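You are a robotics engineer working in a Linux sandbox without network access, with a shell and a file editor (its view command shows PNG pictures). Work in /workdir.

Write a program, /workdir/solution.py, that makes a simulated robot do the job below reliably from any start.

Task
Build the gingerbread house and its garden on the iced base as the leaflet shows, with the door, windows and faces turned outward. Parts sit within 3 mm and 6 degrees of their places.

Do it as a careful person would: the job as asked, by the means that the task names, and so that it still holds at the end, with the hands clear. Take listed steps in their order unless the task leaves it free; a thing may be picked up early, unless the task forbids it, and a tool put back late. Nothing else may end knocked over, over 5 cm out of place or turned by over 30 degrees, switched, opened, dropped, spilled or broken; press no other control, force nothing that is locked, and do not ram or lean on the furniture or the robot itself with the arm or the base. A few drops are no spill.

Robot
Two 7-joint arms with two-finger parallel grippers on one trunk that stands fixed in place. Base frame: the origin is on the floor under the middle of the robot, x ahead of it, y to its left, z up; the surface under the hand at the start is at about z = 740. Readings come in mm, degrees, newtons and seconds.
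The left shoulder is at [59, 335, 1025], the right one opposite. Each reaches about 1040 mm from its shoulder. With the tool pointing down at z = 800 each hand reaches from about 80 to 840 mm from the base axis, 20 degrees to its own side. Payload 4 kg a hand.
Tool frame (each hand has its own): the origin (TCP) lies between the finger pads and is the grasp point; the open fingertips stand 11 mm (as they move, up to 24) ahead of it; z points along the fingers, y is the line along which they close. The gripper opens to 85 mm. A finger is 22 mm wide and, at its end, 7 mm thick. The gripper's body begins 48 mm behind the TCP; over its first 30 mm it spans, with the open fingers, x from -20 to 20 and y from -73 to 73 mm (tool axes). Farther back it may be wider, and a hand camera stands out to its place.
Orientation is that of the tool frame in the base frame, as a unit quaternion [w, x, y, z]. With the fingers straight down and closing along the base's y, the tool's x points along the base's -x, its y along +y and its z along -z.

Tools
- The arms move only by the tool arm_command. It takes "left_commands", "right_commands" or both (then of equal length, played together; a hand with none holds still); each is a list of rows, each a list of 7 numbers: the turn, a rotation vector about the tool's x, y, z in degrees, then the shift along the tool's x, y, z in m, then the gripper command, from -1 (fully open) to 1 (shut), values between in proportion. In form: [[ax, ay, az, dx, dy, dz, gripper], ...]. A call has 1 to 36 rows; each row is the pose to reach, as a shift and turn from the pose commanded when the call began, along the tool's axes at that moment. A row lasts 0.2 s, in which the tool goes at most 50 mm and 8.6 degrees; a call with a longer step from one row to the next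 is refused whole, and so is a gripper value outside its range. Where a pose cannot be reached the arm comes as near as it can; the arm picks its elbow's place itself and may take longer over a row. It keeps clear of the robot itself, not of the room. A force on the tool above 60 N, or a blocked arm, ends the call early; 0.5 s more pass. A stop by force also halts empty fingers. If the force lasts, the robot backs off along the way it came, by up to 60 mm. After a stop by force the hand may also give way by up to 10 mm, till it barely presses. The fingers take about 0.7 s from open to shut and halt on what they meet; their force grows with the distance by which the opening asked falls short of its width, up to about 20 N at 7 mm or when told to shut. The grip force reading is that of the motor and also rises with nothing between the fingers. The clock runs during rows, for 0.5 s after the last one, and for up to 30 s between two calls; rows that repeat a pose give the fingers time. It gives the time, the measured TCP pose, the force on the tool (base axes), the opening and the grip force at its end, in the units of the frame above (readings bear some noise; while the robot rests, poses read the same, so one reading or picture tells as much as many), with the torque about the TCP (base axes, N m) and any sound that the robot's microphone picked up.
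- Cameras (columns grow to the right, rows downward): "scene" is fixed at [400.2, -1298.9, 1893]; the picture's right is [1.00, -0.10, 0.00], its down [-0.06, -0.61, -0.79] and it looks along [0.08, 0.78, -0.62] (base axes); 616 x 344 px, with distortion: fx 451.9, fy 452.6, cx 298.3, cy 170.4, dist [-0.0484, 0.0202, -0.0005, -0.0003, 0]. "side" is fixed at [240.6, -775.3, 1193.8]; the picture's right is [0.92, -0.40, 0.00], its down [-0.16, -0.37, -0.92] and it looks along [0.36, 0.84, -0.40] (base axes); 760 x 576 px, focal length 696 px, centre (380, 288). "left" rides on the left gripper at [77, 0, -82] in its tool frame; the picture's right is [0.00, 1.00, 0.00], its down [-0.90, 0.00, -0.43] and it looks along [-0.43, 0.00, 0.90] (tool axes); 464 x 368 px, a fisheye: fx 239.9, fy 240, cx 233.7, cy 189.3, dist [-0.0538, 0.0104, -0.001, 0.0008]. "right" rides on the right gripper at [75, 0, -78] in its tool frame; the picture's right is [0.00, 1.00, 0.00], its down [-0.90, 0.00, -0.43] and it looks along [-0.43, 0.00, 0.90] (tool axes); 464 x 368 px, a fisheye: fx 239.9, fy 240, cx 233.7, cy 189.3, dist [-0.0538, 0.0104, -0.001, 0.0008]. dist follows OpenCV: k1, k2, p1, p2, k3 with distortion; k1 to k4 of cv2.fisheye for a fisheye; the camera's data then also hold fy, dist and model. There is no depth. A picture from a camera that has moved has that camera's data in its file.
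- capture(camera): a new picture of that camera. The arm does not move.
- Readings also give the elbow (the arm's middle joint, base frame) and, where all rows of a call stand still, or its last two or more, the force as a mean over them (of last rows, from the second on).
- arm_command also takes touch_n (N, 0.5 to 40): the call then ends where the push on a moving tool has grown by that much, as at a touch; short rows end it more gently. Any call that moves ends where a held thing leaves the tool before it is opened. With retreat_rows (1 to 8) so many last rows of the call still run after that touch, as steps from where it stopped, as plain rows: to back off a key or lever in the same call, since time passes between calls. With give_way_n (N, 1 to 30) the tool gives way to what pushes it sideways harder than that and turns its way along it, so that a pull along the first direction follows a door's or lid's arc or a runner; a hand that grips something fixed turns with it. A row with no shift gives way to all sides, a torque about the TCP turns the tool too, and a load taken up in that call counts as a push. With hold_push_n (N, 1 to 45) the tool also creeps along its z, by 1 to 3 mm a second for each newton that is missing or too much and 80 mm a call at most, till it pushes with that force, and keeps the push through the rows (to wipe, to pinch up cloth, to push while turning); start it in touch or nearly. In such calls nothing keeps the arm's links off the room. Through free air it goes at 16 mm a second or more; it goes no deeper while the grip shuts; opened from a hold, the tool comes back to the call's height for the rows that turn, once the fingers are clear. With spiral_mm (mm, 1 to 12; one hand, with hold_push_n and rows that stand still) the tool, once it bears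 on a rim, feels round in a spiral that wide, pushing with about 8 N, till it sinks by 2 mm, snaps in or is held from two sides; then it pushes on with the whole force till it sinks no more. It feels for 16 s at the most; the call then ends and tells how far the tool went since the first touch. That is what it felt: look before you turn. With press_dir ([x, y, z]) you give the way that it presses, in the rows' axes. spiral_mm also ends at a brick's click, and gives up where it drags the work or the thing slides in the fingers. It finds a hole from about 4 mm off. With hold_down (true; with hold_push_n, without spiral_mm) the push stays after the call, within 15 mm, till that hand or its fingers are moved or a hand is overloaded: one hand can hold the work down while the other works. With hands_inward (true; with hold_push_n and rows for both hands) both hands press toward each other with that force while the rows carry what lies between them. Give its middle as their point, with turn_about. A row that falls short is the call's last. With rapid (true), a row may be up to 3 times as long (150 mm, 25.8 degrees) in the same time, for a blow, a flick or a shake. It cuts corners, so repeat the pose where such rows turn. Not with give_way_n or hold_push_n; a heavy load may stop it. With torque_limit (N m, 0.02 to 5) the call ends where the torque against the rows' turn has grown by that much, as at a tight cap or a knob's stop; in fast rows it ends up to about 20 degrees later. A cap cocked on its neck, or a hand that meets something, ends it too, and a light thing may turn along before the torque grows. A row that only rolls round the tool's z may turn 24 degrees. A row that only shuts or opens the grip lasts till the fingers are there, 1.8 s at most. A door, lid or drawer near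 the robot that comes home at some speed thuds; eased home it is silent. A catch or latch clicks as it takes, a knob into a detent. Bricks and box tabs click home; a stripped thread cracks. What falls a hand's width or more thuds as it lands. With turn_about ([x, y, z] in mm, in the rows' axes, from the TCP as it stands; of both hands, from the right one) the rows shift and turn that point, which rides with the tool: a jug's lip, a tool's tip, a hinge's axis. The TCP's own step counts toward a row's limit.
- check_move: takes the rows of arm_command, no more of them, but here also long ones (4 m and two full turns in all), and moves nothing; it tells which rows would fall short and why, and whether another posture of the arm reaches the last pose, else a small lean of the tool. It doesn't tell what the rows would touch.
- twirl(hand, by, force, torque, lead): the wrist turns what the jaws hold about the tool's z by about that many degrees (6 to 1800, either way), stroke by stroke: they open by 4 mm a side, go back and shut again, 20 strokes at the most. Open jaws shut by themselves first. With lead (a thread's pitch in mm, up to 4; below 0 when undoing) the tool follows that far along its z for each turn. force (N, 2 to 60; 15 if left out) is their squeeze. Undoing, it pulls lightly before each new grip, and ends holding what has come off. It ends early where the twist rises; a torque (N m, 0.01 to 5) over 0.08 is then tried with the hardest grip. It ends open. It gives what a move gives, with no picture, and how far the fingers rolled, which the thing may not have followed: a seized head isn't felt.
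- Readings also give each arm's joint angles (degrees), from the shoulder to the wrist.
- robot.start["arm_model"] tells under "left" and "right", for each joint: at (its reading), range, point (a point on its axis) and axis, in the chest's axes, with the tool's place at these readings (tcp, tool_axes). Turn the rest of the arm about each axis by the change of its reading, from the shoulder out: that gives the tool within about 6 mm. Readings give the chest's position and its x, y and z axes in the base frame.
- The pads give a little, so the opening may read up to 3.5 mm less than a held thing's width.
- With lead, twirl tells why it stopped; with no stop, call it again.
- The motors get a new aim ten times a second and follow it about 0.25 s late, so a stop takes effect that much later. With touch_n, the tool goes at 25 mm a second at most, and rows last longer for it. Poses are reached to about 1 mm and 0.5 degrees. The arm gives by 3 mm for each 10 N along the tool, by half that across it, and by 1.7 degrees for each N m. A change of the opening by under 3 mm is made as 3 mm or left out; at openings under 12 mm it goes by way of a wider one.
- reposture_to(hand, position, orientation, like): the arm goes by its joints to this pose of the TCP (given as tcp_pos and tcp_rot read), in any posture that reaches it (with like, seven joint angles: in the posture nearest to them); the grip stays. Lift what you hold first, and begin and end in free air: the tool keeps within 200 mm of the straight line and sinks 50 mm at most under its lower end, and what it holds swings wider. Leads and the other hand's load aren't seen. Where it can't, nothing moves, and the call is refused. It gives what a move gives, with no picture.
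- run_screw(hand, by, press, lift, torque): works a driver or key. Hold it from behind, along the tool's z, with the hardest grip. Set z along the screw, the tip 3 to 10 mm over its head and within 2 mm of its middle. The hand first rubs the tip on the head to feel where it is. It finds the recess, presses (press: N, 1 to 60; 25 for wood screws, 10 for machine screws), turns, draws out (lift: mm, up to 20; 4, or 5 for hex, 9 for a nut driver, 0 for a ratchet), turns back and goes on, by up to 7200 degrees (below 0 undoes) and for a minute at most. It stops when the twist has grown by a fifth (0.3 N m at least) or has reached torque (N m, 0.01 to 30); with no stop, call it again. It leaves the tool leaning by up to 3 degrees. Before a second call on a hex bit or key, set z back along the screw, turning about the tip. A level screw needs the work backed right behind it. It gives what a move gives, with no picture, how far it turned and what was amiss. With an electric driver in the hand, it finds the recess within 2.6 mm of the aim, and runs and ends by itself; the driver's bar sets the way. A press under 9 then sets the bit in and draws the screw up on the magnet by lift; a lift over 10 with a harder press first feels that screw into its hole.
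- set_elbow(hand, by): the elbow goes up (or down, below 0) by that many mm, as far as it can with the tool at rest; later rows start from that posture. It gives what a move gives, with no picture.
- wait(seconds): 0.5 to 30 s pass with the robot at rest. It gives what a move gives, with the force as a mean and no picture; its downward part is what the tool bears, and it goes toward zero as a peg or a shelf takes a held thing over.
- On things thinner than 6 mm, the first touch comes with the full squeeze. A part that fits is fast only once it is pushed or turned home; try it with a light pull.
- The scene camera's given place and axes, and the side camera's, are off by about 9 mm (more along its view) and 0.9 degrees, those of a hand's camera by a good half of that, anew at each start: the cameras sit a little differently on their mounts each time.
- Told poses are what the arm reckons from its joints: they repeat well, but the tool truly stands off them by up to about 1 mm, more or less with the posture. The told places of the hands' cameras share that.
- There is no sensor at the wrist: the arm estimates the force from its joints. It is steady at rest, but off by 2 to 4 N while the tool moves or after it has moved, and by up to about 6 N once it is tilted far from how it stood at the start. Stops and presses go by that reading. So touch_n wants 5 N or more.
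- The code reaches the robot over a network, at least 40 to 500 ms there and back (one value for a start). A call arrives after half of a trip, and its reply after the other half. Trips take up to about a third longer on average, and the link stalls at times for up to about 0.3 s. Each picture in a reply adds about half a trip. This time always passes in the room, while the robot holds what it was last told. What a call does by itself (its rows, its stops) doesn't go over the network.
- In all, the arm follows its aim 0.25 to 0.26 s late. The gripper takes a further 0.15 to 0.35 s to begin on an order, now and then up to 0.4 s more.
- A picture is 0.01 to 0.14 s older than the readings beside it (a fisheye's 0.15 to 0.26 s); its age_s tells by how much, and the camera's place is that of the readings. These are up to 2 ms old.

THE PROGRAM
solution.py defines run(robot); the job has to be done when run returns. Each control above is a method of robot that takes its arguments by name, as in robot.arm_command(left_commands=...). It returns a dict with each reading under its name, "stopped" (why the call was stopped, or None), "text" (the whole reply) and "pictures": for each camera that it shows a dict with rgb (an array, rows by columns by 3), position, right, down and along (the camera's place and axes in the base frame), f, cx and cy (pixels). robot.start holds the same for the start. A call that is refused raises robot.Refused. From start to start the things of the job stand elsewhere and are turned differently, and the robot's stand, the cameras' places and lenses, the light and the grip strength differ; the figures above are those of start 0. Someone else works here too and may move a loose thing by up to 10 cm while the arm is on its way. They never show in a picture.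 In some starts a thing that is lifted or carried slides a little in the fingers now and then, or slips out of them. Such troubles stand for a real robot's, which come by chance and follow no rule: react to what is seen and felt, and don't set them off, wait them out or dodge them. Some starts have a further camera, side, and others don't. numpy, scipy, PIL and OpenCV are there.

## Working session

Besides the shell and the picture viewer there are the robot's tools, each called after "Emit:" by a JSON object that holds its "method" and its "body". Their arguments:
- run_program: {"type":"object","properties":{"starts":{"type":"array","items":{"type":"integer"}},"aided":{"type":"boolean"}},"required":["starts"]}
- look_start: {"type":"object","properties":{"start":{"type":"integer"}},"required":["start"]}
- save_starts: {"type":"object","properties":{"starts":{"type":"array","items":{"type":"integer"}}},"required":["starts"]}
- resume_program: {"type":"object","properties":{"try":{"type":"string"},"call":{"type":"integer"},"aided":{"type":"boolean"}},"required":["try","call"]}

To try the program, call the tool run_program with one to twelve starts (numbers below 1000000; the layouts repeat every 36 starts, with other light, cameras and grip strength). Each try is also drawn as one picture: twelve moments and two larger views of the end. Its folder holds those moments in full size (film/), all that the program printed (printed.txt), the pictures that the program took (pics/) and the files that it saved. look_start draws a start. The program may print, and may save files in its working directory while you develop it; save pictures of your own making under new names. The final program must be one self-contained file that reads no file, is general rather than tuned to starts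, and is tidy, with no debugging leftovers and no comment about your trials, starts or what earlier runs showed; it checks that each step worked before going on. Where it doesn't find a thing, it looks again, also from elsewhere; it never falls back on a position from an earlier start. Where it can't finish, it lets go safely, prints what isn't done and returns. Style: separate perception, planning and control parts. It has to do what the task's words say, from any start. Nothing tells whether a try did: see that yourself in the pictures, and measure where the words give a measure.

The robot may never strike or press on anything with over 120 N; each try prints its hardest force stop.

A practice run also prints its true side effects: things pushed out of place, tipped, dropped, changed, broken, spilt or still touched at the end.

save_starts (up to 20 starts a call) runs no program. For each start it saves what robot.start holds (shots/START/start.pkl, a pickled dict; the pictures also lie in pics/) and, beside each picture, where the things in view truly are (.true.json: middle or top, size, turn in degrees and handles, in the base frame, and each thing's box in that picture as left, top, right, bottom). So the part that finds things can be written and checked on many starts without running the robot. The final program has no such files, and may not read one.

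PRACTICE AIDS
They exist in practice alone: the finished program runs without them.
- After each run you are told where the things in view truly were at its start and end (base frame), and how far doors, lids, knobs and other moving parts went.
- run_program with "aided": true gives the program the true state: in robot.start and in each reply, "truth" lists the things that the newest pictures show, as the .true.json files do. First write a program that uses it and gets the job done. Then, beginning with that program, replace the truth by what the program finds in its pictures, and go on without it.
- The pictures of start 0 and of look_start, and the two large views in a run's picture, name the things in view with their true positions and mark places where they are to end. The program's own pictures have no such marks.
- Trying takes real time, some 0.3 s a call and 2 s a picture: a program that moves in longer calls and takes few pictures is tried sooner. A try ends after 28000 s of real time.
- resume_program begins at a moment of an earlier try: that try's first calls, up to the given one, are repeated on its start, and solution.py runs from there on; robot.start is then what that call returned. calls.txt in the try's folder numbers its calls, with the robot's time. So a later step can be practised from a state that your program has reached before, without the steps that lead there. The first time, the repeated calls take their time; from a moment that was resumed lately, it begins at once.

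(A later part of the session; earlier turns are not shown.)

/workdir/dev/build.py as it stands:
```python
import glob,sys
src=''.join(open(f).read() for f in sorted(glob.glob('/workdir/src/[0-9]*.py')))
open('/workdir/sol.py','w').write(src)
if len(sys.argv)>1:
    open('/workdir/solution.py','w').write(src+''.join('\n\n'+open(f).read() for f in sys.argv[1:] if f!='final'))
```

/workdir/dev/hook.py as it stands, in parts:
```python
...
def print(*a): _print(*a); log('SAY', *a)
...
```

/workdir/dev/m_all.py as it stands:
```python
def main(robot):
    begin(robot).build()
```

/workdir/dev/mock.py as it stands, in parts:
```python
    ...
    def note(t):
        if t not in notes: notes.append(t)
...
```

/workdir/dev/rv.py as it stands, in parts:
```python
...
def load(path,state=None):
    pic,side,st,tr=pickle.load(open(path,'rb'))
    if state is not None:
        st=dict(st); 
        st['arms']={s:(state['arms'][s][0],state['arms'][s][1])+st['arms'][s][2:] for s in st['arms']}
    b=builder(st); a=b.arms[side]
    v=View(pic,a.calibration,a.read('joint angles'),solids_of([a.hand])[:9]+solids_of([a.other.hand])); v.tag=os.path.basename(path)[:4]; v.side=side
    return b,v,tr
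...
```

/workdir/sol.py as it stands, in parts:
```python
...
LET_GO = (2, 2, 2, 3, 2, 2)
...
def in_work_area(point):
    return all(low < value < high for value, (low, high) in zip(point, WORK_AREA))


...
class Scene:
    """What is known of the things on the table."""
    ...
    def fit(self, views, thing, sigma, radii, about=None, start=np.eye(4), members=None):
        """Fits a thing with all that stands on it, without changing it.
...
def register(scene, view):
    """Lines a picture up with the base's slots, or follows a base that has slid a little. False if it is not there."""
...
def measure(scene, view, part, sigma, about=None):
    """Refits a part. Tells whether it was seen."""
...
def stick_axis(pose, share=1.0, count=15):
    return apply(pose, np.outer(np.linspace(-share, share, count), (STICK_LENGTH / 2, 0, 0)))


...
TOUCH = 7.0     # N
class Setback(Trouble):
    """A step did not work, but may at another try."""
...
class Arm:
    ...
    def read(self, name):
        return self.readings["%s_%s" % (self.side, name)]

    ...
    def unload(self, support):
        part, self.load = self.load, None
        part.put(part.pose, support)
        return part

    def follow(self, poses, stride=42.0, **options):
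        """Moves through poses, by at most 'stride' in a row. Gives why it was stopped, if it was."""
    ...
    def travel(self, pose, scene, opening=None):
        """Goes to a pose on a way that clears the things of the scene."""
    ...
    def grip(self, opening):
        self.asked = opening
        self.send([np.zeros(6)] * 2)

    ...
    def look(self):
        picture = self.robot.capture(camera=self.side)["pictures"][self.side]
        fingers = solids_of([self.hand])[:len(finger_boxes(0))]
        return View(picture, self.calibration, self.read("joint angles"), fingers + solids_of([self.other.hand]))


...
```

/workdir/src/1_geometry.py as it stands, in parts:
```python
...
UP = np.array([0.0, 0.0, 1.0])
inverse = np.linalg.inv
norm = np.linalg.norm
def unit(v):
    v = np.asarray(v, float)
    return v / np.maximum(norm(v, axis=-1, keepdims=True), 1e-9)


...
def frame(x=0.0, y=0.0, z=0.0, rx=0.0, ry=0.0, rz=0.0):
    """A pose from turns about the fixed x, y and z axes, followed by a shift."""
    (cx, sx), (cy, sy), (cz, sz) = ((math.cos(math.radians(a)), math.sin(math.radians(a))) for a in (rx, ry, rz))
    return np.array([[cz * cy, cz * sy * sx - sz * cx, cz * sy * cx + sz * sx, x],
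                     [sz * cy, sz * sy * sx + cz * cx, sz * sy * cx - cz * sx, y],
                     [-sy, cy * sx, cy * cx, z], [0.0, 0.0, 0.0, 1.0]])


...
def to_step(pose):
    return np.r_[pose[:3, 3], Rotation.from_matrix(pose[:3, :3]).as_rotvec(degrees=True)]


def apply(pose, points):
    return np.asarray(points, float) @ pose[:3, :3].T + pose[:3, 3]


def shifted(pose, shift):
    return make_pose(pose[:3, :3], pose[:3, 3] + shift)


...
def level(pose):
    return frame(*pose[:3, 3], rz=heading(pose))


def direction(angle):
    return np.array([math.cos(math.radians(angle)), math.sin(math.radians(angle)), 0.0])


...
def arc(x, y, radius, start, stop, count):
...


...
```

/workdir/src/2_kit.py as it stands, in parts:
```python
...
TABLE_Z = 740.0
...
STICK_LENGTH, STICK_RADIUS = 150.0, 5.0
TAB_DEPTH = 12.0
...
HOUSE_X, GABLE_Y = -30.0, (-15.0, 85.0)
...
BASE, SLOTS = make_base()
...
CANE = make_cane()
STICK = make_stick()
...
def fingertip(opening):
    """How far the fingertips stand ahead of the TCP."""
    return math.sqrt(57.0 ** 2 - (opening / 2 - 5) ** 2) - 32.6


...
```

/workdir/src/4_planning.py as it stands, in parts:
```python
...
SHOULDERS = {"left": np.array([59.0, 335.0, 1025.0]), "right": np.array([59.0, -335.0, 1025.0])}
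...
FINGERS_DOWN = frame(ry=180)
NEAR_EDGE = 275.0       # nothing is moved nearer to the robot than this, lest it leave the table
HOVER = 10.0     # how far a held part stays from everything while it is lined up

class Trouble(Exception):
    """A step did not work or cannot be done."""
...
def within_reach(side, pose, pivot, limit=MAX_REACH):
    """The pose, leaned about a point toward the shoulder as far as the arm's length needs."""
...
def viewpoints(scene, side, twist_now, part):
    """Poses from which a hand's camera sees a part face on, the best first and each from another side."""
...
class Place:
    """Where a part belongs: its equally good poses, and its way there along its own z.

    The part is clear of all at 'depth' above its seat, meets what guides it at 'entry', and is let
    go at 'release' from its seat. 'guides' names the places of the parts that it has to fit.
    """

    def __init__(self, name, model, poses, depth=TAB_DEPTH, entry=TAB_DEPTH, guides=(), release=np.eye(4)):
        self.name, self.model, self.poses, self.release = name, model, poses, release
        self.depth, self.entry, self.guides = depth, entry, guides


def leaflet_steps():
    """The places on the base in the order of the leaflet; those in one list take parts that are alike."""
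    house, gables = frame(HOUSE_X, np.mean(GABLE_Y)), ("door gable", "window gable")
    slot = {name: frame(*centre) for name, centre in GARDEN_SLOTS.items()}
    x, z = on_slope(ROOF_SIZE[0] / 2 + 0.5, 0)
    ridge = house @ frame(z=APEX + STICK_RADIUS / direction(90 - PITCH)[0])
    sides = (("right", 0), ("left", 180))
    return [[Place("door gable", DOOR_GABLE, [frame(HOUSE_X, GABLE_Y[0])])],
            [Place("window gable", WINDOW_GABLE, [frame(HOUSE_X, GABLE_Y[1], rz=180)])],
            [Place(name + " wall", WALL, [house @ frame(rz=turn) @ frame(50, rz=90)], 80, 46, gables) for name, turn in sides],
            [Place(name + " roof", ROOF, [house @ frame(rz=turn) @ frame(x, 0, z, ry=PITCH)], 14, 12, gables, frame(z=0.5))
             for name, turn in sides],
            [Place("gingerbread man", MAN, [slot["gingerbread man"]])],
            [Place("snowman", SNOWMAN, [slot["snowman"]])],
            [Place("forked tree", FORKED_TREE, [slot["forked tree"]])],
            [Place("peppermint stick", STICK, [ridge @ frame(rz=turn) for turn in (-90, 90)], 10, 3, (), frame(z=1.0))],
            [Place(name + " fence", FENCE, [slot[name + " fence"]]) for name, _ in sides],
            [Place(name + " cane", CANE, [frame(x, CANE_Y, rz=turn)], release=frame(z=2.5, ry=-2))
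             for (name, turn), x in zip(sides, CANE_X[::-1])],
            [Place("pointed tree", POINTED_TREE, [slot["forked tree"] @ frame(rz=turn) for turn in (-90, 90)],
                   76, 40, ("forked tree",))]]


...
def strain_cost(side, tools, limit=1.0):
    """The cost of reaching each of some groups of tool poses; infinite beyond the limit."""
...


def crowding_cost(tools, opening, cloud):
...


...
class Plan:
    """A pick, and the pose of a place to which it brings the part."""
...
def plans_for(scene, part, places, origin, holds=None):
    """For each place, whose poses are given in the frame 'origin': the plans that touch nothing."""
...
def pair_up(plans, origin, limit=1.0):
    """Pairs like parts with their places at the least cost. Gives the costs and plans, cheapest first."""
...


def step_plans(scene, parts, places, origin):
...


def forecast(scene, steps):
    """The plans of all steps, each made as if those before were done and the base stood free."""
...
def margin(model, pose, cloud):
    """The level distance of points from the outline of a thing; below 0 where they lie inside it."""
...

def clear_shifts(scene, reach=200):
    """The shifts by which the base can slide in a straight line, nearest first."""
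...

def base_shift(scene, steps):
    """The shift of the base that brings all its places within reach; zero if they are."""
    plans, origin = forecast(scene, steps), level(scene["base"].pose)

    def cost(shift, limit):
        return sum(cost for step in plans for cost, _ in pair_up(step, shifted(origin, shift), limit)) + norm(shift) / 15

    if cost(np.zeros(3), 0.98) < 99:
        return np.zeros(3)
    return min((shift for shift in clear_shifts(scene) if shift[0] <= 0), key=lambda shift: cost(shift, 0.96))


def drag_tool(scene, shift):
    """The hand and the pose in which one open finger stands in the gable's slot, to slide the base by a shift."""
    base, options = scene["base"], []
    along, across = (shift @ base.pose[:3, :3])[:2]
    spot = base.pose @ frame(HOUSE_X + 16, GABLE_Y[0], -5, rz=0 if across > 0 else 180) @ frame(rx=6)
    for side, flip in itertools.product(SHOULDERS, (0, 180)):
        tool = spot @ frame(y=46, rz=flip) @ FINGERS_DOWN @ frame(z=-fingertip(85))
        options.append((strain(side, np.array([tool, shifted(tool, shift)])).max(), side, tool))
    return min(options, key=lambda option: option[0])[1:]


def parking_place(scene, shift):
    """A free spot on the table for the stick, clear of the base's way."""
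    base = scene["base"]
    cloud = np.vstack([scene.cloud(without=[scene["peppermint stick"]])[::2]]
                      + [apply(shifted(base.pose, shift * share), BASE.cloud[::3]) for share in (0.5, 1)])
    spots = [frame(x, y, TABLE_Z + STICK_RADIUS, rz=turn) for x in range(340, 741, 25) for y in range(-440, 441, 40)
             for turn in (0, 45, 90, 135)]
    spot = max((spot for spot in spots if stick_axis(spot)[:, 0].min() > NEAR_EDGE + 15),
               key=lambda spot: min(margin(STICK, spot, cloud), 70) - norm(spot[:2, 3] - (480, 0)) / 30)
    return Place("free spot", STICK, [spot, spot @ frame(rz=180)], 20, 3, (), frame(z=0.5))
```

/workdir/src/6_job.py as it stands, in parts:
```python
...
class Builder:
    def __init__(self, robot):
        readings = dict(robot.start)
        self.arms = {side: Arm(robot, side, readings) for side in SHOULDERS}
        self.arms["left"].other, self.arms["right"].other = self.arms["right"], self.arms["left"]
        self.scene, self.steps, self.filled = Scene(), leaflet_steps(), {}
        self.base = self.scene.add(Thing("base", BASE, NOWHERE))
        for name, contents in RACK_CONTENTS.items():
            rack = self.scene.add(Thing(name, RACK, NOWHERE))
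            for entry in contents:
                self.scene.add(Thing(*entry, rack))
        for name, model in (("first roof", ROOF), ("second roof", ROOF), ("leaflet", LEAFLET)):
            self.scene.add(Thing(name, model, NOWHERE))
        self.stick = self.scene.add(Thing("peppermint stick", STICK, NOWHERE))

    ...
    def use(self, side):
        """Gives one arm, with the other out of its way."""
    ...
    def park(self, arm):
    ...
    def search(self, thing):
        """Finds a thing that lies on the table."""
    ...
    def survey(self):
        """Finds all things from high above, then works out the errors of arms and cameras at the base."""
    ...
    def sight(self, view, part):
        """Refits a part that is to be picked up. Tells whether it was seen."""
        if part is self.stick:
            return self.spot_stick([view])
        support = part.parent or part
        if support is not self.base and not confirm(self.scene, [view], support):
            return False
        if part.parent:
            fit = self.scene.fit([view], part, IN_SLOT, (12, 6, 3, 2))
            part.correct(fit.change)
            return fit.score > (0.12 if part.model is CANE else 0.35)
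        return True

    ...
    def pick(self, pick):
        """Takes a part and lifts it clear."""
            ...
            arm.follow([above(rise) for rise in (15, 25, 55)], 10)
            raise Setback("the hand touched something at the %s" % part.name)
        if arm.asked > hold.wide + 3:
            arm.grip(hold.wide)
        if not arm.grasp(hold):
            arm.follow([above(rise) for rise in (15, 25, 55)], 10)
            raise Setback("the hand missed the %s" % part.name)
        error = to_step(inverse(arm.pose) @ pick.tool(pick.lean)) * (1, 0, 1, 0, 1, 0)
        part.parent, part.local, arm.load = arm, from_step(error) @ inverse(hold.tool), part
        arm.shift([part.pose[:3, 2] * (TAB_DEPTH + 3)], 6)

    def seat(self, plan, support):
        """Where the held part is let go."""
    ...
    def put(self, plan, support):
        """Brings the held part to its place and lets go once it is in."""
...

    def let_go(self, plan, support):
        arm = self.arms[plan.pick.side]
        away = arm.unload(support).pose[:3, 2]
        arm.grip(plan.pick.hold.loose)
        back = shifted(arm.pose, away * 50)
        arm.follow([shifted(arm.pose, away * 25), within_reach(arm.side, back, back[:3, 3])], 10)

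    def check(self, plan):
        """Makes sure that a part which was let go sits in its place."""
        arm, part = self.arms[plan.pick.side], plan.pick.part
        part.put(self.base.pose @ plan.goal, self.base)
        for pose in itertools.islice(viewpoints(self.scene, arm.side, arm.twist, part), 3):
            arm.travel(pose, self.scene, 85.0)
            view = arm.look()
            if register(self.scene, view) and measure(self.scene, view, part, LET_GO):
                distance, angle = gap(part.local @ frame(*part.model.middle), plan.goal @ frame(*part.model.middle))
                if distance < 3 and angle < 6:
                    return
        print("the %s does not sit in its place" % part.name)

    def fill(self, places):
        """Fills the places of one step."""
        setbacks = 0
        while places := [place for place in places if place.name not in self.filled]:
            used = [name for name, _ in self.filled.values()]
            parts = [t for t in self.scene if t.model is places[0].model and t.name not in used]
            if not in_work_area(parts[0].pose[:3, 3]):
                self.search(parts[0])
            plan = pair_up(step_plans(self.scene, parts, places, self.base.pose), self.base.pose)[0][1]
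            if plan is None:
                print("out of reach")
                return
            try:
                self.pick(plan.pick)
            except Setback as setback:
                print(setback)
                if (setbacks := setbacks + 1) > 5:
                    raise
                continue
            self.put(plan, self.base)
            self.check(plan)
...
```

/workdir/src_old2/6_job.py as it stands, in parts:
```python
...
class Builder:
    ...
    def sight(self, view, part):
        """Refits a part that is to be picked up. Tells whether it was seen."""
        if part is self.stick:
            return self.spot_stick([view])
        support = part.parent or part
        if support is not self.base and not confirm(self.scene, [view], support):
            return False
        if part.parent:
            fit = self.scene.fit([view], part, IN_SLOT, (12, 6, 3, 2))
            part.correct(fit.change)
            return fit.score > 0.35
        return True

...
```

```bash
cd /workdir && python - <<'E'
from dev.ed import sub
sub(2,'arc(11, 49, 11, 180, -20, 6)','arc(11, 48.5, 11, 180, -20, 6)')
sub(2,'frame(11, 0, 49, ry=-angle)','frame(11, 0, 48.5, ry=-angle)')
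sub(2,'''frame(72.5, -20, ry=4.5)), ("rear cane", CANE, frame(72.5, 20, ry=4.5))''','''frame(72.8, -20, ry=6.5)), ("rear cane", CANE, frame(72.8, 20, ry=6.5))''')
E
python dev/build.py; cat dev/plan.py; cat dev/t11.py
```

```text
from dev.rv import *
def fullscene(s):
    """true scene with leaflet, tilted base from the start pictures"""
    p=f'/workdir/shots/{s}/scene.pkl'
    sc=truescene(s); T=truth(s)
    if not os.path.exists(p):
        st=pickle.load(open(f'shots/{s}/start.pkl','rb')); C=cals(st)
        vs=[mkview(st['pictures'][h],st,h,C) for h in ('left','right')]
        L=sc.add(Thing('leaflet',LEAFLET,NOWHERE)); locate(sc,vs,L); B=sc['base'].pose
        if named(T,'base')[0]['tilt']:
            n=sum((sc.fit([v],sc['base'],(15,15,8,4,4,3),(14,8,5,3,2)).change@B)[:3,2] for v in vs); n=unit(n)
            t=named(T,'base')[0]; B=turned(shifted(B,(0,0,t['centre'][2]-748)),unit(np.cross(UP,n))*t['tilt'],B[:3,3])
        pickle.dump((L.pose,B),open(p,'wb'))
    Lp,B=pickle.load(open(p,'rb')); sc.add(Thing('leaflet',LEAFLET,Lp)); sc['base'].local=B
    st=named(T,'stick'); sc['stick'].local=frame(*st[0]['centre'],rz=st[0]['yaw']+90) if st else NOWHERE
    return sc
def planview(sc,title,extra=()):
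    im=np.full((400,560,3),110,np.uint8); P=lambda p:(int(280-p[1]/2),int(400-(p[0]-150)/2))
    for t in sc:
        col={BASE:(255,255,255),RACK:(230,200,100),ROOF:(150,80,20),STICK:(255,0,0),LEAFLET:(180,180,255)}.get(t.model,(90,40,0))
        for p in apply(t.pose,t.model.cloud): cv2.circle(im,P(p),2,col,-1)
    B=sc['base'].pose
    for f in apply(B,SLOTS.features.vectors[:,0]): cv2.circle(im,P(f),1,(0,0,0),-1)
    if slant(B)>.5: cv2.arrowedLine(im,P(B[:3,3]),P(B[:3,3]+unit(B[:3,2]*(1,1,0))*120),(0,0,255),2)
    for pts,c in extra: cv2.polylines(im,[np.array([P(p) for p in pts])],True,c,2)
    cv2.line(im,P((250,560)),P((250,-560)),(0,0,0),1); cv2.putText(im,title,(3,20),0,0.7,(255,255,0),2)
    return im
if __name__=='__main__':
    import sys
    ims=[]
    for s in map(int,sys.argv[1:]):
        sc=fullscene(s); ims.append(planview(sc,'%d t%.0f'%(s,slant(sc['base'].pose))))
    sv('a',grid(ims,3))
from dev.plan import *
import sys
ims=[]
for s in map(int,sys.argv[1:]):
    sc=fullscene(s); base=sc['base']; sc.things['peppermint stick']=st=sc.things.pop('stick'); st.name='peppermint stick'
    base.local=on_table(BASE,base.pose); t0=time.time(); out=[]
    sh=base_shift(sc,leaflet_steps()); t1=time.time()-t0
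    pk=parking_place(sc,sh); box=apply(shifted(base.pose,sh),[(x,y,0) for x,y in rectangle(0,0,300,220)])
    ims.append(planview(sc,str(s),[(box,(0,255,0)),(stick_axis(pk.poses[0],count=2),(255,255,0))]))
    m=min(margin(BASE,shifted(base.pose,sh*k),stick_axis(st.pose)) for k in (0,.5,1))
    if m<60:
        c,p=pair_up(plans_for(sc,st,[pk],np.eye(4)),np.eye(4))[0]; out.append('park%.1f'%c)
        if p: st.put(p.goal,None)
    elif st.pose[0,3]<0: st.put(pk.poses[0],None)
    base.local=shifted(base.pose,sh)
    for places in leaflet_steps():
        places=list(places)
        while places:
            parts=[t for t in sc if t.model is places[0].model and t.parent is not base]
            P=step_plans(sc,parts,places,base.pose)
            c,p=pair_up(P,base.pose)[0]
            if p is None:
                part=parts[0]; place=places[0]; goal=place.poses[0]
                out.append('[%s %s]'%(place.name,'PLACE' if P[part,place] else 'PICK'))
            else:
                part,place,goal=p.pick.part,p.place,p.goal; out.append('%s%.1f'%(p.pick.side[0],c))
            part.put(base.pose@goal,base); places.remove(place)
    print('%2d'%s,sh[:2].round(),'m%.0f'%m,' '.join(out),'%.0f %.0fs'%(t1,time.time()-t0),flush=True)
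sv('a%s'%sys.argv[1],cv2.resize(grid(ims,6),None,fx=.55,fy=.55,interpolation=cv2.INTER_AREA))
```

```bash
cd /workdir && python -m dev.plan 0 4 12 17 20 26 && python -c "
import cv2; a=cv2.imread('/workdir/v/a.png'); print(a.shape)"
```

```text
(800, 1680, 3)
```

View /workdir/v/a.png

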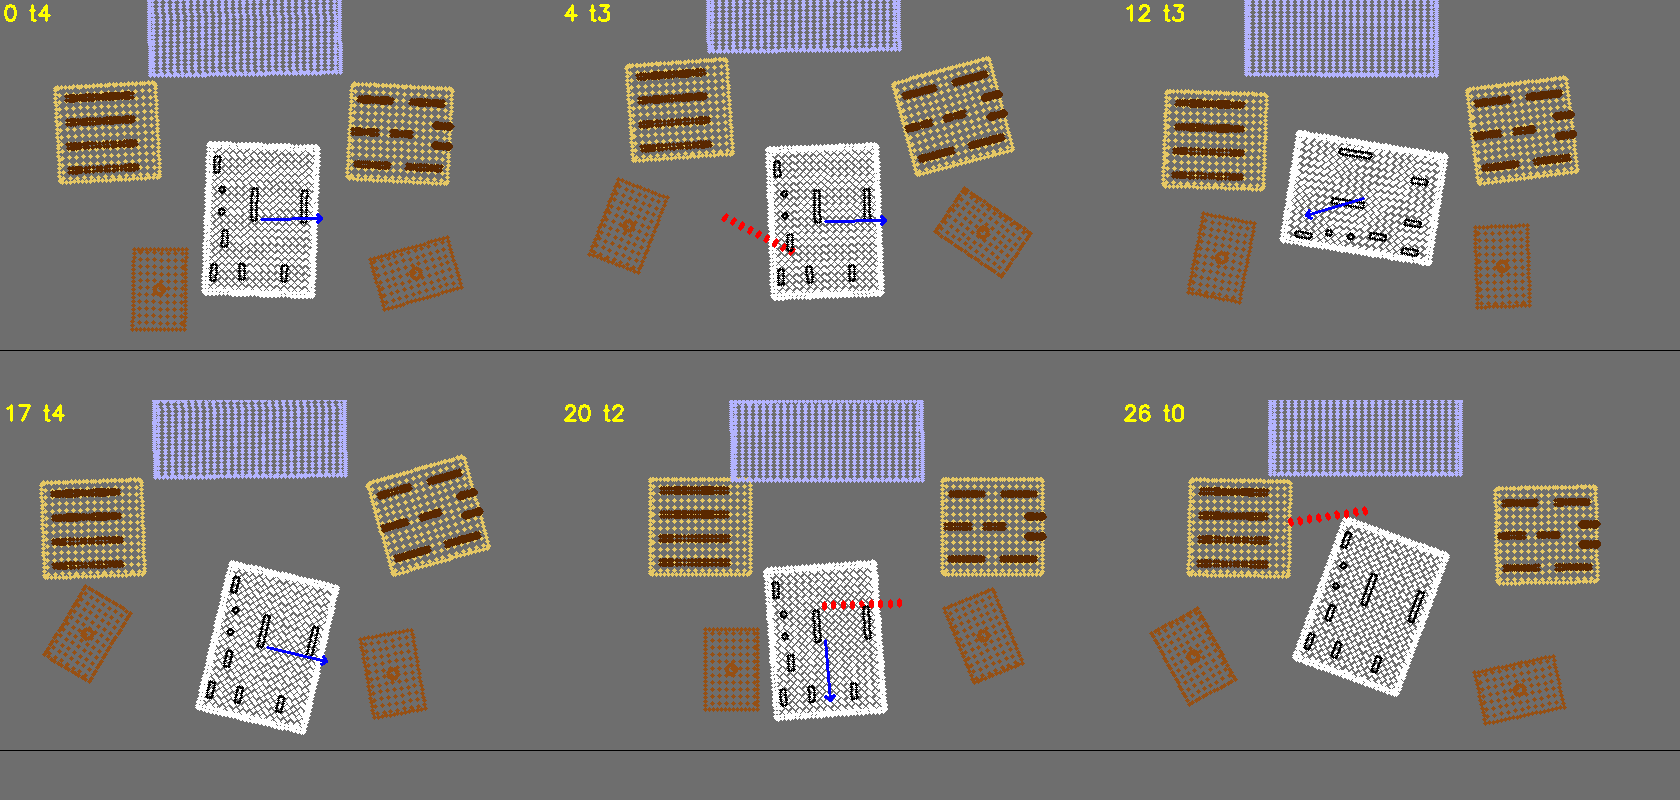

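```bash
cd /workdir && python - <<'E'
from dev.ed import sub
sub(4,'''    The part is clear of all at 'depth' above its seat, meets what guides it at 'entry', and is let
    go at 'release' from its seat. 'guides' names the places of the parts that it has to fit.
    """

    def __init__(self, name, model, poses, depth=TAB_DEPTH, entry=TAB_DEPTH, guides=(), release=np.eye(4)):
        self.name, self.model, self.poses, self.release = name, model, poses, release
        self.depth, self.entry, self.guides = depth, entry, guides
''','''    The part is clear of all at 'depth' above its seat, meets what guides it at 'entry', and is let
    go at 'release' from its seat, after a sideways move of 'snug' along its x. 'guides' names the
    places of the parts that it has to fit.
    """

    def __init__(self, name, model, poses, depth=TAB_DEPTH, entry=TAB_DEPTH, guides=(), release=np.eye(4), snug=0.0):
        self.name, self.model, self.poses, self.release = name, model, poses, release
        self.depth, self.entry, self.guides, self.snug = depth, entry, guides, snug
''')
sub(4,'release=frame(z=2.5, ry=-2))','release=frame(z=2.5, ry=-2), snug=1.2)')
s=open('src/4_planning.py').read()
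i=s.index('def base_shift')
s=s[:i]+'''def base_shift(scene, steps):
    """The shift of the base that brings all its places within reach; zero if they are."""
    plans, origin = forecast(scene, steps), level(scene["base"].pose)

    def cost(shift, limit):
        return sum(cost for step in plans for cost, _ in pair_up(step, shifted(origin, shift), limit)) + norm(shift) / 15

    if cost(np.zeros(3), 0.98) < 99:
        return np.zeros(3)
    return min((shift for shift in clear_shifts(scene) if shift[0] <= 0), key=lambda shift: cost(shift, 0.96))


def stick_margins(scene, shift):
    """How far the stick is from the base at the start, the middle and the end of a shift."""
    stick = stick_axis(scene["peppermint stick"].pose)
    return [margin(BASE, shifted(scene["base"].pose, shift * share), stick) for share in (0, 0.5, 1)]


def freeing_shift(scene):
    """A short shift of the base away from the stick."""
    return max(clear_shifts(scene), key=lambda shift: min(stick_margins(scene, shift)[2], 60) - (norm(shift) + shift[0]) / 8)


def drag_tools(scene, shift):
    """Hands and poses, in the base's frame, in which one open finger stands in the door gable's slot to slide the base."""
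    base, options = scene["base"], []
    cloud = scene.cloud(without=[base])
    for side, turn, tilt, flip in itertools.product(SHOULDERS, (0, 180), (0, -10, 10, -20, 20), (0, 180)):
        spot = frame(HOUSE_X + 16, GABLE_Y[0], 5 * abs(direction(tilt)[1]) - 5.5, ry=tilt) @ frame(rx=6, rz=turn)
        tool = spot @ frame(y=46, rz=flip) @ FINGERS_DOWN @ frame(z=-fingertip(85))
        poses = np.array([shifted(base.pose @ tool, step) for step in (UP * 30, 0, shift)])
        options.append((strain_cost(side, poses) + abs(tilt) / 20 + crowding_cost(poses[:2], 85, cloud), side, tool))
    return min(options, key=lambda option: option[0])


def parking_place(scene, shift):
    """A free spot on the table for the stick, clear of the base's way."""
    base = scene["base"]
    cloud = np.vstack([scene.cloud(without=[scene["peppermint stick"]])[::2]]
                      + [apply(shifted(base.pose, shift * share), BASE.cloud[::3]) for share in (0.5, 1)])

    def worth(spot):
        from_base = min(margin(BASE, shifted(base.pose, step), stick_axis(spot)) for step in (0, shift))
        return min(margin(STICK, spot, cloud), 45) + min(from_base, STICK_ROOM + 10) - norm(spot[:2, 3] - (480, 0)) / 30

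    spots = [frame(x, y, TABLE_Z + STICK_RADIUS, rz=turn) for x in range(340, 741, 25) for y in range(-480, 481, 40)
             for turn in (0, 45, 90, 135)]
    spot = max((spot for spot in spots if stick_axis(spot)[:, 0].min() > NEAR_EDGE + 15), key=worth)
    return Place("free spot", STICK, [spot, spot @ frame(rz=180)], 20, 3, (), frame(z=0.5))


'''
s=s.replace('''HOVER = 10.0 ''','''STICK_ROOM = 85.0       # the stick can be picked up beside the house from this distance to the base
HOVER = 10.0 ''')
open('src/4_planning.py','w').write(s)
s=open('src/6_job.py').read()
i=s.index('    def let_go(')
s=s[:i]+'''    def let_go(self, plan, support):
        arm = self.arms[plan.pick.side]
        if plan.place.snug:
            arm.shift([arm.load.pose[:3, 0] * plan.place.snug], 1)
        away = arm.unload(support).pose[:3, 2]
        arm.grip(plan.pick.hold.loose)
        back = shifted(arm.pose, away * 50)
        arm.follow([shifted(arm.pose, away * 25), within_reach(arm.side, back, back[:3, 3])], 10)

    def carry(self, plan, support):
        """Takes a part to a place, or back to where it was if that fails."""
        arm, part = self.arms[plan.pick.side], plan.pick.part
        self.pick(plan.pick)
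        try:
            self.put(plan, support)
        except Trouble:
            if arm.load:
                origin, local = self.origin
                self.put(Plan(plan.pick, Place("old place", part.model, [local]), local), origin)
            raise

    def check(self, plan):
        """Tells whether a part that was let go sits in its place; None if it cannot be seen."""
        arm, part = self.arms[plan.pick.side], plan.pick.part
        verdict, goal = None, plan.goal @ frame(*part.model.middle)
        for pose in itertools.islice(viewpoints(self.scene, arm.side, arm.twist, part), 3):
            arm.travel(pose, self.scene, 85.0)
            view = arm.look()
            if register(self.scene, view) and measure(self.scene, view, part, LET_GO):
                error = to_step(inverse(goal) @ part.local @ frame(*part.model.middle))
                verdict = norm(error[:2]) < 4 and -4 < error[2] < 2.5 and norm(error[3:]) < 6
                if verdict:
                    break
        return verdict

    def slide_base(self, shift):
        """Draws the empty base over the table with one finger in a slot."""
        cost, side, tool = drag_tools(self.scene, shift)
        if cost == np.inf:
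            raise Trouble("the base is out of reach")
        arm = self.use(side)
        arm.travel(shifted(self.base.pose @ tool, UP * 30), self.scene, 85.0)
        for nudge in (0, 1.8, -1.8) * register(self.scene, arm.look()):
            pose = self.base.pose @ frame(y=nudge) @ tool
            arm.follow([shifted(pose, UP * 10)], 6)
            if not arm.follow([pose], 2.5, touch_n=TOUCH):
                arm.shift([shift + unit(shift) * 2], 8)
                arm.shift([-unit(shift), UP * 30], 5)
                break
        self.survey()

    # ---- The steps

    def make_room(self):
        """Moves the stick out of the way, and the base to where all its places are within reach."""
        for _ in range(6):
            try:
                if not in_work_area(self.stick.pose[:3, 3]):
                    self.search(self.stick)
                shift = base_shift(self.scene, self.steps)
                if min(stick_margins(self.scene, shift)) < STICK_ROOM:
                    spot = parking_place(self.scene, shift)
                    plan = pair_up(plans_for(self.scene, self.stick, [spot], np.eye(4)), np.eye(4))[0][1]
                    if plan:
                        self.carry(plan, None)
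                    elif stick_margins(self.scene, shift)[2] < 30:
                        self.slide_base(freeing_shift(self.scene))
                        continue
                if not shift.any():
                    return
                self.slide_base(shift)
            except Setback as setback:
                print(setback)

    def fill(self, places):
        """Fills the places of one step."""
        setbacks = 0
        while places := [place for place in places if place.name not in self.filled]:
            used = [name for name, _ in self.filled.values()]
            plans = step_plans(self.scene, [t for t in self.scene if t.model is places[0].model and t.name not in used], places, self.base.pose)
            plan = pair_up(plans, self.base.pose)[0][1] or pair_up(plans, self.base.pose, 1.035)[0][1]
            if plan is None:
                raise Trouble("the %s is out of reach" % places[0].name)
            try:
                self.carry(plan, self.base)
                verdict = self.check(plan)
                if verdict is False and setbacks < 2:
                    raise Setback("the %s does not sit in its place" % plan.place.name)
                if not verdict:
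                    print("The %s could not be confirmed in its place." % plan.place.name)
                self.filled[plan.place.name] = plan.pick.part.name, plan.goal
            except Setback as setback:
                print(setback)
                if (setbacks := setbacks + 1) > 5:
                    raise

    def build(self):
        try:
            self.survey()
            self.make_room()
            for places in self.steps:
                self.fill(places)
        except Trouble as trouble:
            missing = [place.name for places in self.steps for place in places if place.name not in self.filled]
            print("Stopped: %s. Not done: %s." % (trouble, ", ".join(missing)))
        for arm in self.arms.values():
            self.park(arm)


def run(robot):
    Builder(robot).build()
'''
s=s.replace('''        part.parent, part.local, arm.load = arm,''','''        self.origin = part.parent, part.local
        part.parent, part.local, arm.load = arm,''')
s=s.replace('self.scene, self.steps, self.filled = Scene(), leaflet_steps(), {}','self.scene, self.steps, self.filled, self.origin = Scene(), leaflet_steps(), {}, None')
s=s.replace('''            return fit.score > (0.12 if part.model is CANE else 0.35)''','''            return fit.score > 0.3''')
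open('src/6_job.py','w').write(s)
E
cat > dev/mock_extra.py <<'E'
def _survey(b):
    names = {'roof0': 'first roof', 'roof1': 'second roof', 'stick': 'peppermint stick'}
    if not hasattr(b, 'seen'):
        b.seen = 1
        for t in true:
            if t.parent is None: b.scene[names.get(t.name, t.name)].local = t.pose
M.Builder.survey = _survey
_sb = M.Builder.slide_base
def _slide(b, shift):
    note('slide %s' % shift[:2].round()); _sb(b, shift)
    on = M.margin(M.BASE, b.base.pose, b.stick.pose[None, :3, 3]) < 0
    if on: b.stick.local = M.shifted(b.stick.pose, shift)
    b.base.local = M.shifted(b.base.pose, shift)
M.Builder.slide_base = _slide
_pp = M.parking_place
def _park(*a): note('park'); return _pp(*a)
M.parking_place = _park
E
python dev/build.py; (python -m dev.mock 2 5 7 9 11 16 26 28 > /tmp/m1.txt 2>&1 &  python -m dev.mock 13 23 25 27 29 31 34 35 > /tmp/m2.txt 2>&1; wait); cat /tmp/m1.txt /tmp/m2.txt
```

```text
 2 filled 0 calls 18 pics 5 cpu 7 ['park', "ures, things).moved(inverse(change))) for view in views]\n                   ^^^^^^^^^^^^\nAttributeError: 'NoneType' object has no attribute 'visible'\n"]
 5 filled 0 calls 23 pics 6 cpu 18 ['park', 'slide [-18. -15.]', "ures, things).moved(inverse(change))) for view in views]\n                   ^^^^^^^^^^^^\nAttributeError: 'NoneType' object has no attribute 'visible'\n"]
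 7 filled 0 calls 19 pics 5 cpu 9 ['park', 'LIMIT@peppermint stick', "ures, things).moved(inverse(change))) for view in views]\n                   ^^^^^^^^^^^^\nAttributeError: 'NoneType' object has no attribute 'visible'\n"]
 9 filled 0 calls 23 pics 6 cpu 18 ['park', 'slide [-18. -15.]', "ures, things).moved(inverse(change))) for view in views]\n                   ^^^^^^^^^^^^\nAttributeError: 'NoneType' object has no attribute 'visible'\n"]
11 filled 0 calls 24 pics 6 cpu 18 ['park', 'slide [-71.  13.]', "ures, things).moved(inverse(change))) for view in views]\n                   ^^^^^^^^^^^^\nAttributeError: 'NoneType' object has no attribute 'visible'\n"]
16 filled 0 calls 17 pics 5 cpu 9 ['park', "ures, things).moved(inverse(change))) for view in views]\n                   ^^^^^^^^^^^^\nAttributeError: 'NoneType' object has no attribute 'visible'\n"]
26 filled 0 calls 22 pics 6 cpu 20 ['park', 'slide [-46. -39.]', "ures, things).moved(inverse(change))) for view in views]\n                   ^^^^^^^^^^^^\nAttributeError: 'NoneType' object has no attribute 'visible'\n"]
28 filled 0 calls 24 pics 6 cpu 20 ['park', 'slide [-165.   29.]', "ures, things).moved(inverse(change))) for view in views]\n                   ^^^^^^^^^^^^\nAttributeError: 'NoneType' object has no attribute 'visible'\n"]
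13 filled 0 calls 22 pics 6 cpu 15 ['park', 'slide [-36.   0.]', "ures, things).moved(inverse(change))) for view in views]\n                   ^^^^^^^^^^^^\nAttributeError: 'NoneType' object has no attribute 'visible'\n"]
23 filled 0 calls 22 pics 6 cpu 15 ['park', 'slide [-68. -25.]', "ures, things).moved(inverse(change))) for view in views]\n                   ^^^^^^^^^^^^\nAttributeError: 'NoneType' object has no attribute 'visible'\n"]
25 filled 0 calls 23 pics 6 cpu 24 ['park', 'slide [-23. -28.]', "ures, things).moved(inverse(change))) for view in views]\n                   ^^^^^^^^^^^^\nAttributeError: 'NoneType' object has no attribute 'visible'\n"]
27 filled 0 calls 24 pics 6 cpu 17 ['park', 'slide [-56. -21.]', "ures, things).moved(inverse(change))) for view in views]\n                   ^^^^^^^^^^^^\nAttributeError: 'NoneType' object has no attribute 'visible'\n"]
29 filled 0 calls 19 pics 5 cpu 14 ['park', "ures, things).moved(inverse(change))) for view in views]\n                   ^^^^^^^^^^^^\nAttributeError: 'NoneType' object has no attribute 'visible'\n"]
31 filled 0 calls 22 pics 6 cpu 19 ['park', 'slide [-47.  -8.]', "ures, things).moved(inverse(change))) for view in views]\n                   ^^^^^^^^^^^^\nAttributeError: 'NoneType' object has no attribute 'visible'\n"]
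34 filled 0 calls 18 pics 5 cpu 8 ['park', "ures, things).moved(inverse(change))) for view in views]\n                   ^^^^^^^^^^^^\nAttributeError: 'NoneType' object has no attribute 'visible'\n"]
35 filled 0 calls 23 pics 6 cpu 15 ['park', 'slide [-37. -31.]', "ures, things).moved(inverse(change))) for view in views]\n                   ^^^^^^^^^^^^\nAttributeError: 'NoneType' object has no attribute 'visible'\n"]
```

```bash
cd /workdir && echo "M.Scene.fit = lambda *a, **k: M.Fit()" >> dev/mock_extra.py && cp sol.py /tmp/sol_m.py && (nohup python -m dev.mock 2 5 7 9 11 16 26 28 13 23 25 27 29 31 34 35 > /tmp/m1.txt 2>&1 &) ; sleep 1; python dev/build.py dev/hook.py dev/m_all.py
```

```text
(no output)
```

Emit:
{"method": "run_program", "body": {"starts": [19,22,5], "aided": true}}

```text
start 19: the program ran to its end; ended at 261 s after 123 calls; force stops 0; side effects: none; picture: runs/039_start19/film.png
truly, at the start (base frame, mm): iced gingerbread base middle [441.0, 45.0, 748.0], turned 16.0 degrees; gingerbread wall middle [567.0, 396.0, 783.0], turned -92.0 degrees; gingerbread wall middle [615.0, 394.0, 783.0], turned -92.0 degrees; gingerbread door gable middle [663.0, 392.0, 813.0], turned -92.0 degrees; gingerbread window gable middle [711.0, 390.0, 813.0], turned -92.0 degrees; gingerbread fence middle [674.0, -233.0, 770.0], turned -93.0 degrees; gingerbread fence middle [668.0, -336.0, 770.0], turned -93.0 degrees; gingerbread man middle [740.0, -218.0, 787.0], turned -93.0 degrees; snowman cookie middle [735.0, -293.0, 781.0], turned -93.0 degrees; forked tree cookie middle [804.0, -240.0, 790.0], turned -93.0 degrees; pointed tree cookie middle [798.0, -344.0, 794.0], turned -93.0 degrees; gingerbread roof middle [394.0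, 332.0, 753.0], turned -93.0 degrees; candy cane middle [711.0, -372.0, 784.0], turned -93.0 degrees; gingerbread roof middle [426.0, -252.0, 753.0], turned -133.0 degrees; candy cane middle [751.0, -374.0, 784.0], turned -93.0 degrees; peppermint stick middle [637.0, 177.0, 745.0], turned -113.0 degrees
truly, at the end (base frame, mm): iced gingerbread base middle [440.0, 39.0, 748.0], turned 18.0 degrees; gingerbread wall middle [567.0, 396.0, 783.0], turned -92.0 degrees; gingerbread wall middle [615.0, 394.0, 783.0], turned -92.0 degrees; gingerbread door gable middle [694.0, 391.0, 811.0], turned -92.0 degrees; gingerbread window gable middle [723.0, 390.0, 813.0], turned -92.0 degrees; gingerbread fence middle [674.0, -233.0, 770.0], turned -93.0 degrees; gingerbread fence middle [668.0, -336.0, 770.0], turned -93.0 degrees; gingerbread man middle [740.0, -218.0, 787.0], turned -93.0 degrees; snowman cookie middle [735.0, -293.0, 781.0], turned -93.0 degrees; forked tree cookie middle [804.0, -240.0, 790.0], turned -93.0 degrees; pointed tree cookie middle [798.0, -344.0, 794.0], turned -93.0 degrees; gingerbread roof middle [394.0, 332.0, 753.0], turned -93.0 degrees; candy cane middle [711.0, -372.0, 784.0], turned -93.0 degrees; gingerbread roof middle [426.0, -252.0, 753.0], turned -133.0 degrees; candy cane middle [751.0, -374.0, 784.0], turned -93.0 degrees; peppermint stick middle [590.0, -198.0, 745.0], turned -180.0 degrees
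the hand missed the peppermint stick
the hand missed the peppermint stick
the peppermint stick has moved
the left arm was stopped: stopped in row 19 (left hand): the held thing left the tool; the commanded pose is now the measured one
the door gable slipped out of the hand
    *footprint, turns = FOOTPRINTS[thing.model]
                        ~~~~~~~~~~^^^^^^^^^^^^^
KeyError: <<run_path>.Model object at 0x7f78316f2cf0>

start 22: the program ran to its end; ended at 442 s after 175 calls; force stops 0; side effects: gb roof0 broken; picture: runs/039_start22/film.png
truly, at the start (base frame, mm): iced gingerbread base middle [482.0, -42.0, 748.0], turned -179.0 degrees; gingerbread wall middle [620.0, 299.0, 783.0], turned -91.0 degrees; gingerbread wall middle [668.0, 299.0, 783.0], turned -91.0 degrees; gingerbread door gable middle [716.0, 298.0, 813.0], turned -91.0 degrees; gingerbread window gable middle [763.0, 297.0, 813.0], turned -91.0 degrees; gingerbread fence middle [633.0, -284.0, 770.0], turned -85.0 degrees; gingerbread fence middle [642.0, -387.0, 770.0], turned -85.0 degrees; gingerbread man middle [696.0, -260.0, 787.0], turned -85.0 degrees; snowman cookie middle [703.0, -335.0, 781.0], turned -85.0 degrees; forked tree cookie middle [763.0, -273.0, 790.0], turned -85.0 degrees; pointed tree cookie middle [772.0, -376.0, 794.0], turned -85.0 degrees; gingerbread roof middle [471.0, 322.0, 753.0], turned -42.0 degrees; candy cane middle [690.0, -416.0, 784.0], turned -85.0 degrees; gingerbread roof middle [490.0, -308.0, 753.0], turned 76.0 degrees; candy cane middle [730.0, -412.0, 784.0], turned -85.0 degrees; peppermint stick middle [514.0, 123.0, 745.0], turned -54.0 degrees
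truly, at the end (base frame, mm): iced gingerbread base middle [482.0, -42.0, 748.0], turned -179.0 degrees; gingerbread wall middle [462.0, -79.0, 793.0], turned -89.0 degrees; gingerbread wall middle [562.0, -76.0, 793.0], turned 91.0 degrees; gingerbread door gable middle [511.0, -27.0, 811.0], turned -178.0 degrees; gingerbread window gable middle [513.0, -127.0, 811.0], turned 2.0 degrees; gingerbread fence middle [633.0, -284.0, 770.0], turned -85.0 degrees; gingerbread fence middle [642.0, -387.0, 770.0], turned -85.0 degrees; gingerbread man middle [696.0, -260.0, 787.0], turned -85.0 degrees; snowman cookie middle [703.0, -335.0, 781.0], turned -85.0 degrees; forked tree cookie middle [763.0, -273.0, 790.0], turned -85.0 degrees; pointed tree cookie middle [772.0, -376.0, 794.0], turned -85.0 degrees; gingerbread roof middle [-7955.0, 14796.0, -59987.0], turned -47.0 degrees; candy cane middle [690.0, -416.0, 784.0], turned -85.0 degrees; gingerbread roof middle [463.0, -79.0, 854.0], turned -179.0 degrees; candy cane middle [730.0, -412.0, 784.0], turned -85.0 degrees; peppermint stick middle [739.0, 15.0, 745.0], turned 0.0 degrees
the hand missed the peppermint stick
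the second roof slipped out of the hand
Stopped: the second roof was not found. Not done: left roof, gingerbread man, snowman, forked tree, peppermint stick, right fence, left fence, right cane, left cane, pointed tree.

start 5: the program ran to its end; ended at 214 s after 88 calls; force stops 0; side effects: none; picture: runs/039_start5/film.png
truly, at the start (base frame, mm): iced gingerbread base middle [569.0, -1.0, 748.0], turned 4.0 degrees; gingerbread wall middle [637.0, 394.0, 783.0], turned -97.0 degrees; gingerbread wall middle [685.0, 388.0, 783.0], turned -97.0 degrees; gingerbread door gable middle [732.0, 382.0, 813.0], turned -97.0 degrees; gingerbread window gable middle [780.0, 376.0, 813.0], turned -97.0 degrees; gingerbread fence middle [670.0, -235.0, 770.0], turned -95.0 degrees; gingerbread fence middle [661.0, -339.0, 770.0], turned -95.0 degrees; gingerbread man middle [737.0, -223.0, 787.0], turned -95.0 degrees; snowman cookie middle [730.0, -297.0, 781.0], turned -95.0 degrees; forked tree cookie middle [800.0, -246.0, 790.0], turned -95.0 degrees; pointed tree cookie middle [791.0, -350.0, 794.0], turned -95.0 degrees; gingerbread roof middle [483.0, 346.0, 753.0], turned 95.0 degrees; candy cane middle [703.0, -375.0, 784.0], turned -95.0 degrees; gingerbread roof middle [479.0, -266.0, 753.0], turned 50.0 degrees; candy cane middle [743.0, -378.0, 784.0], turned -95.0 degrees; peppermint stick middle [586.0, 150.0, 745.0], turned 108.0 degrees
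truly, at the end (base frame, mm): iced gingerbread base middle [568.0, -3.0, 748.0], turned 5.0 degrees; gingerbread wall middle [637.0, 394.0, 783.0], turned -97.0 degrees; gingerbread wall middle [685.0, 388.0, 783.0], turned -97.0 degrees; gingerbread door gable middle [732.0, 382.0, 813.0], turned -97.0 degrees; gingerbread window gable middle [780.0, 376.0, 813.0], turned -97.0 degrees; gingerbread fence middle [670.0, -235.0, 770.0], turned -95.0 degrees; gingerbread fence middle [661.0, -339.0, 770.0], turned -95.0 degrees; gingerbread man middle [737.0, -223.0, 787.0], turned -95.0 degrees; snowman cookie middle [730.0, -297.0, 781.0], turned -95.0 degrees; forked tree cookie middle [800.0, -246.0, 790.0], turned -95.0 degrees; pointed tree cookie middle [791.0, -350.0, 794.0], turned -95.0 degrees; gingerbread roof middle [483.0, 346.0, 753.0], turned 95.0 degrees; candy cane middle [703.0, -375.0, 784.0], turned -95.0 degrees; gingerbread roof middle [479.0, -266.0, 753.0], turned 50.0 degrees; candy cane middle [743.0, -378.0, 784.0], turned -95.0 degrees; peppermint stick middle [438.0, 201.0, 745.0], turned 90.0 degrees
the right arm falls short
the door gable was not in its place
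the door gable was not in its place
the door gable was not in its place
the door gable was not in its place
the door gable was not in its place
the door gable was not in its place
Stopped: the door gable was not in its place. Not done: door gable, window gable, right wall, left wall, right roof, left roof, gingerbread man, snowman, forked tree, peppermint stick, right fence, left fence, right cane, left cane, pointed tree.
```

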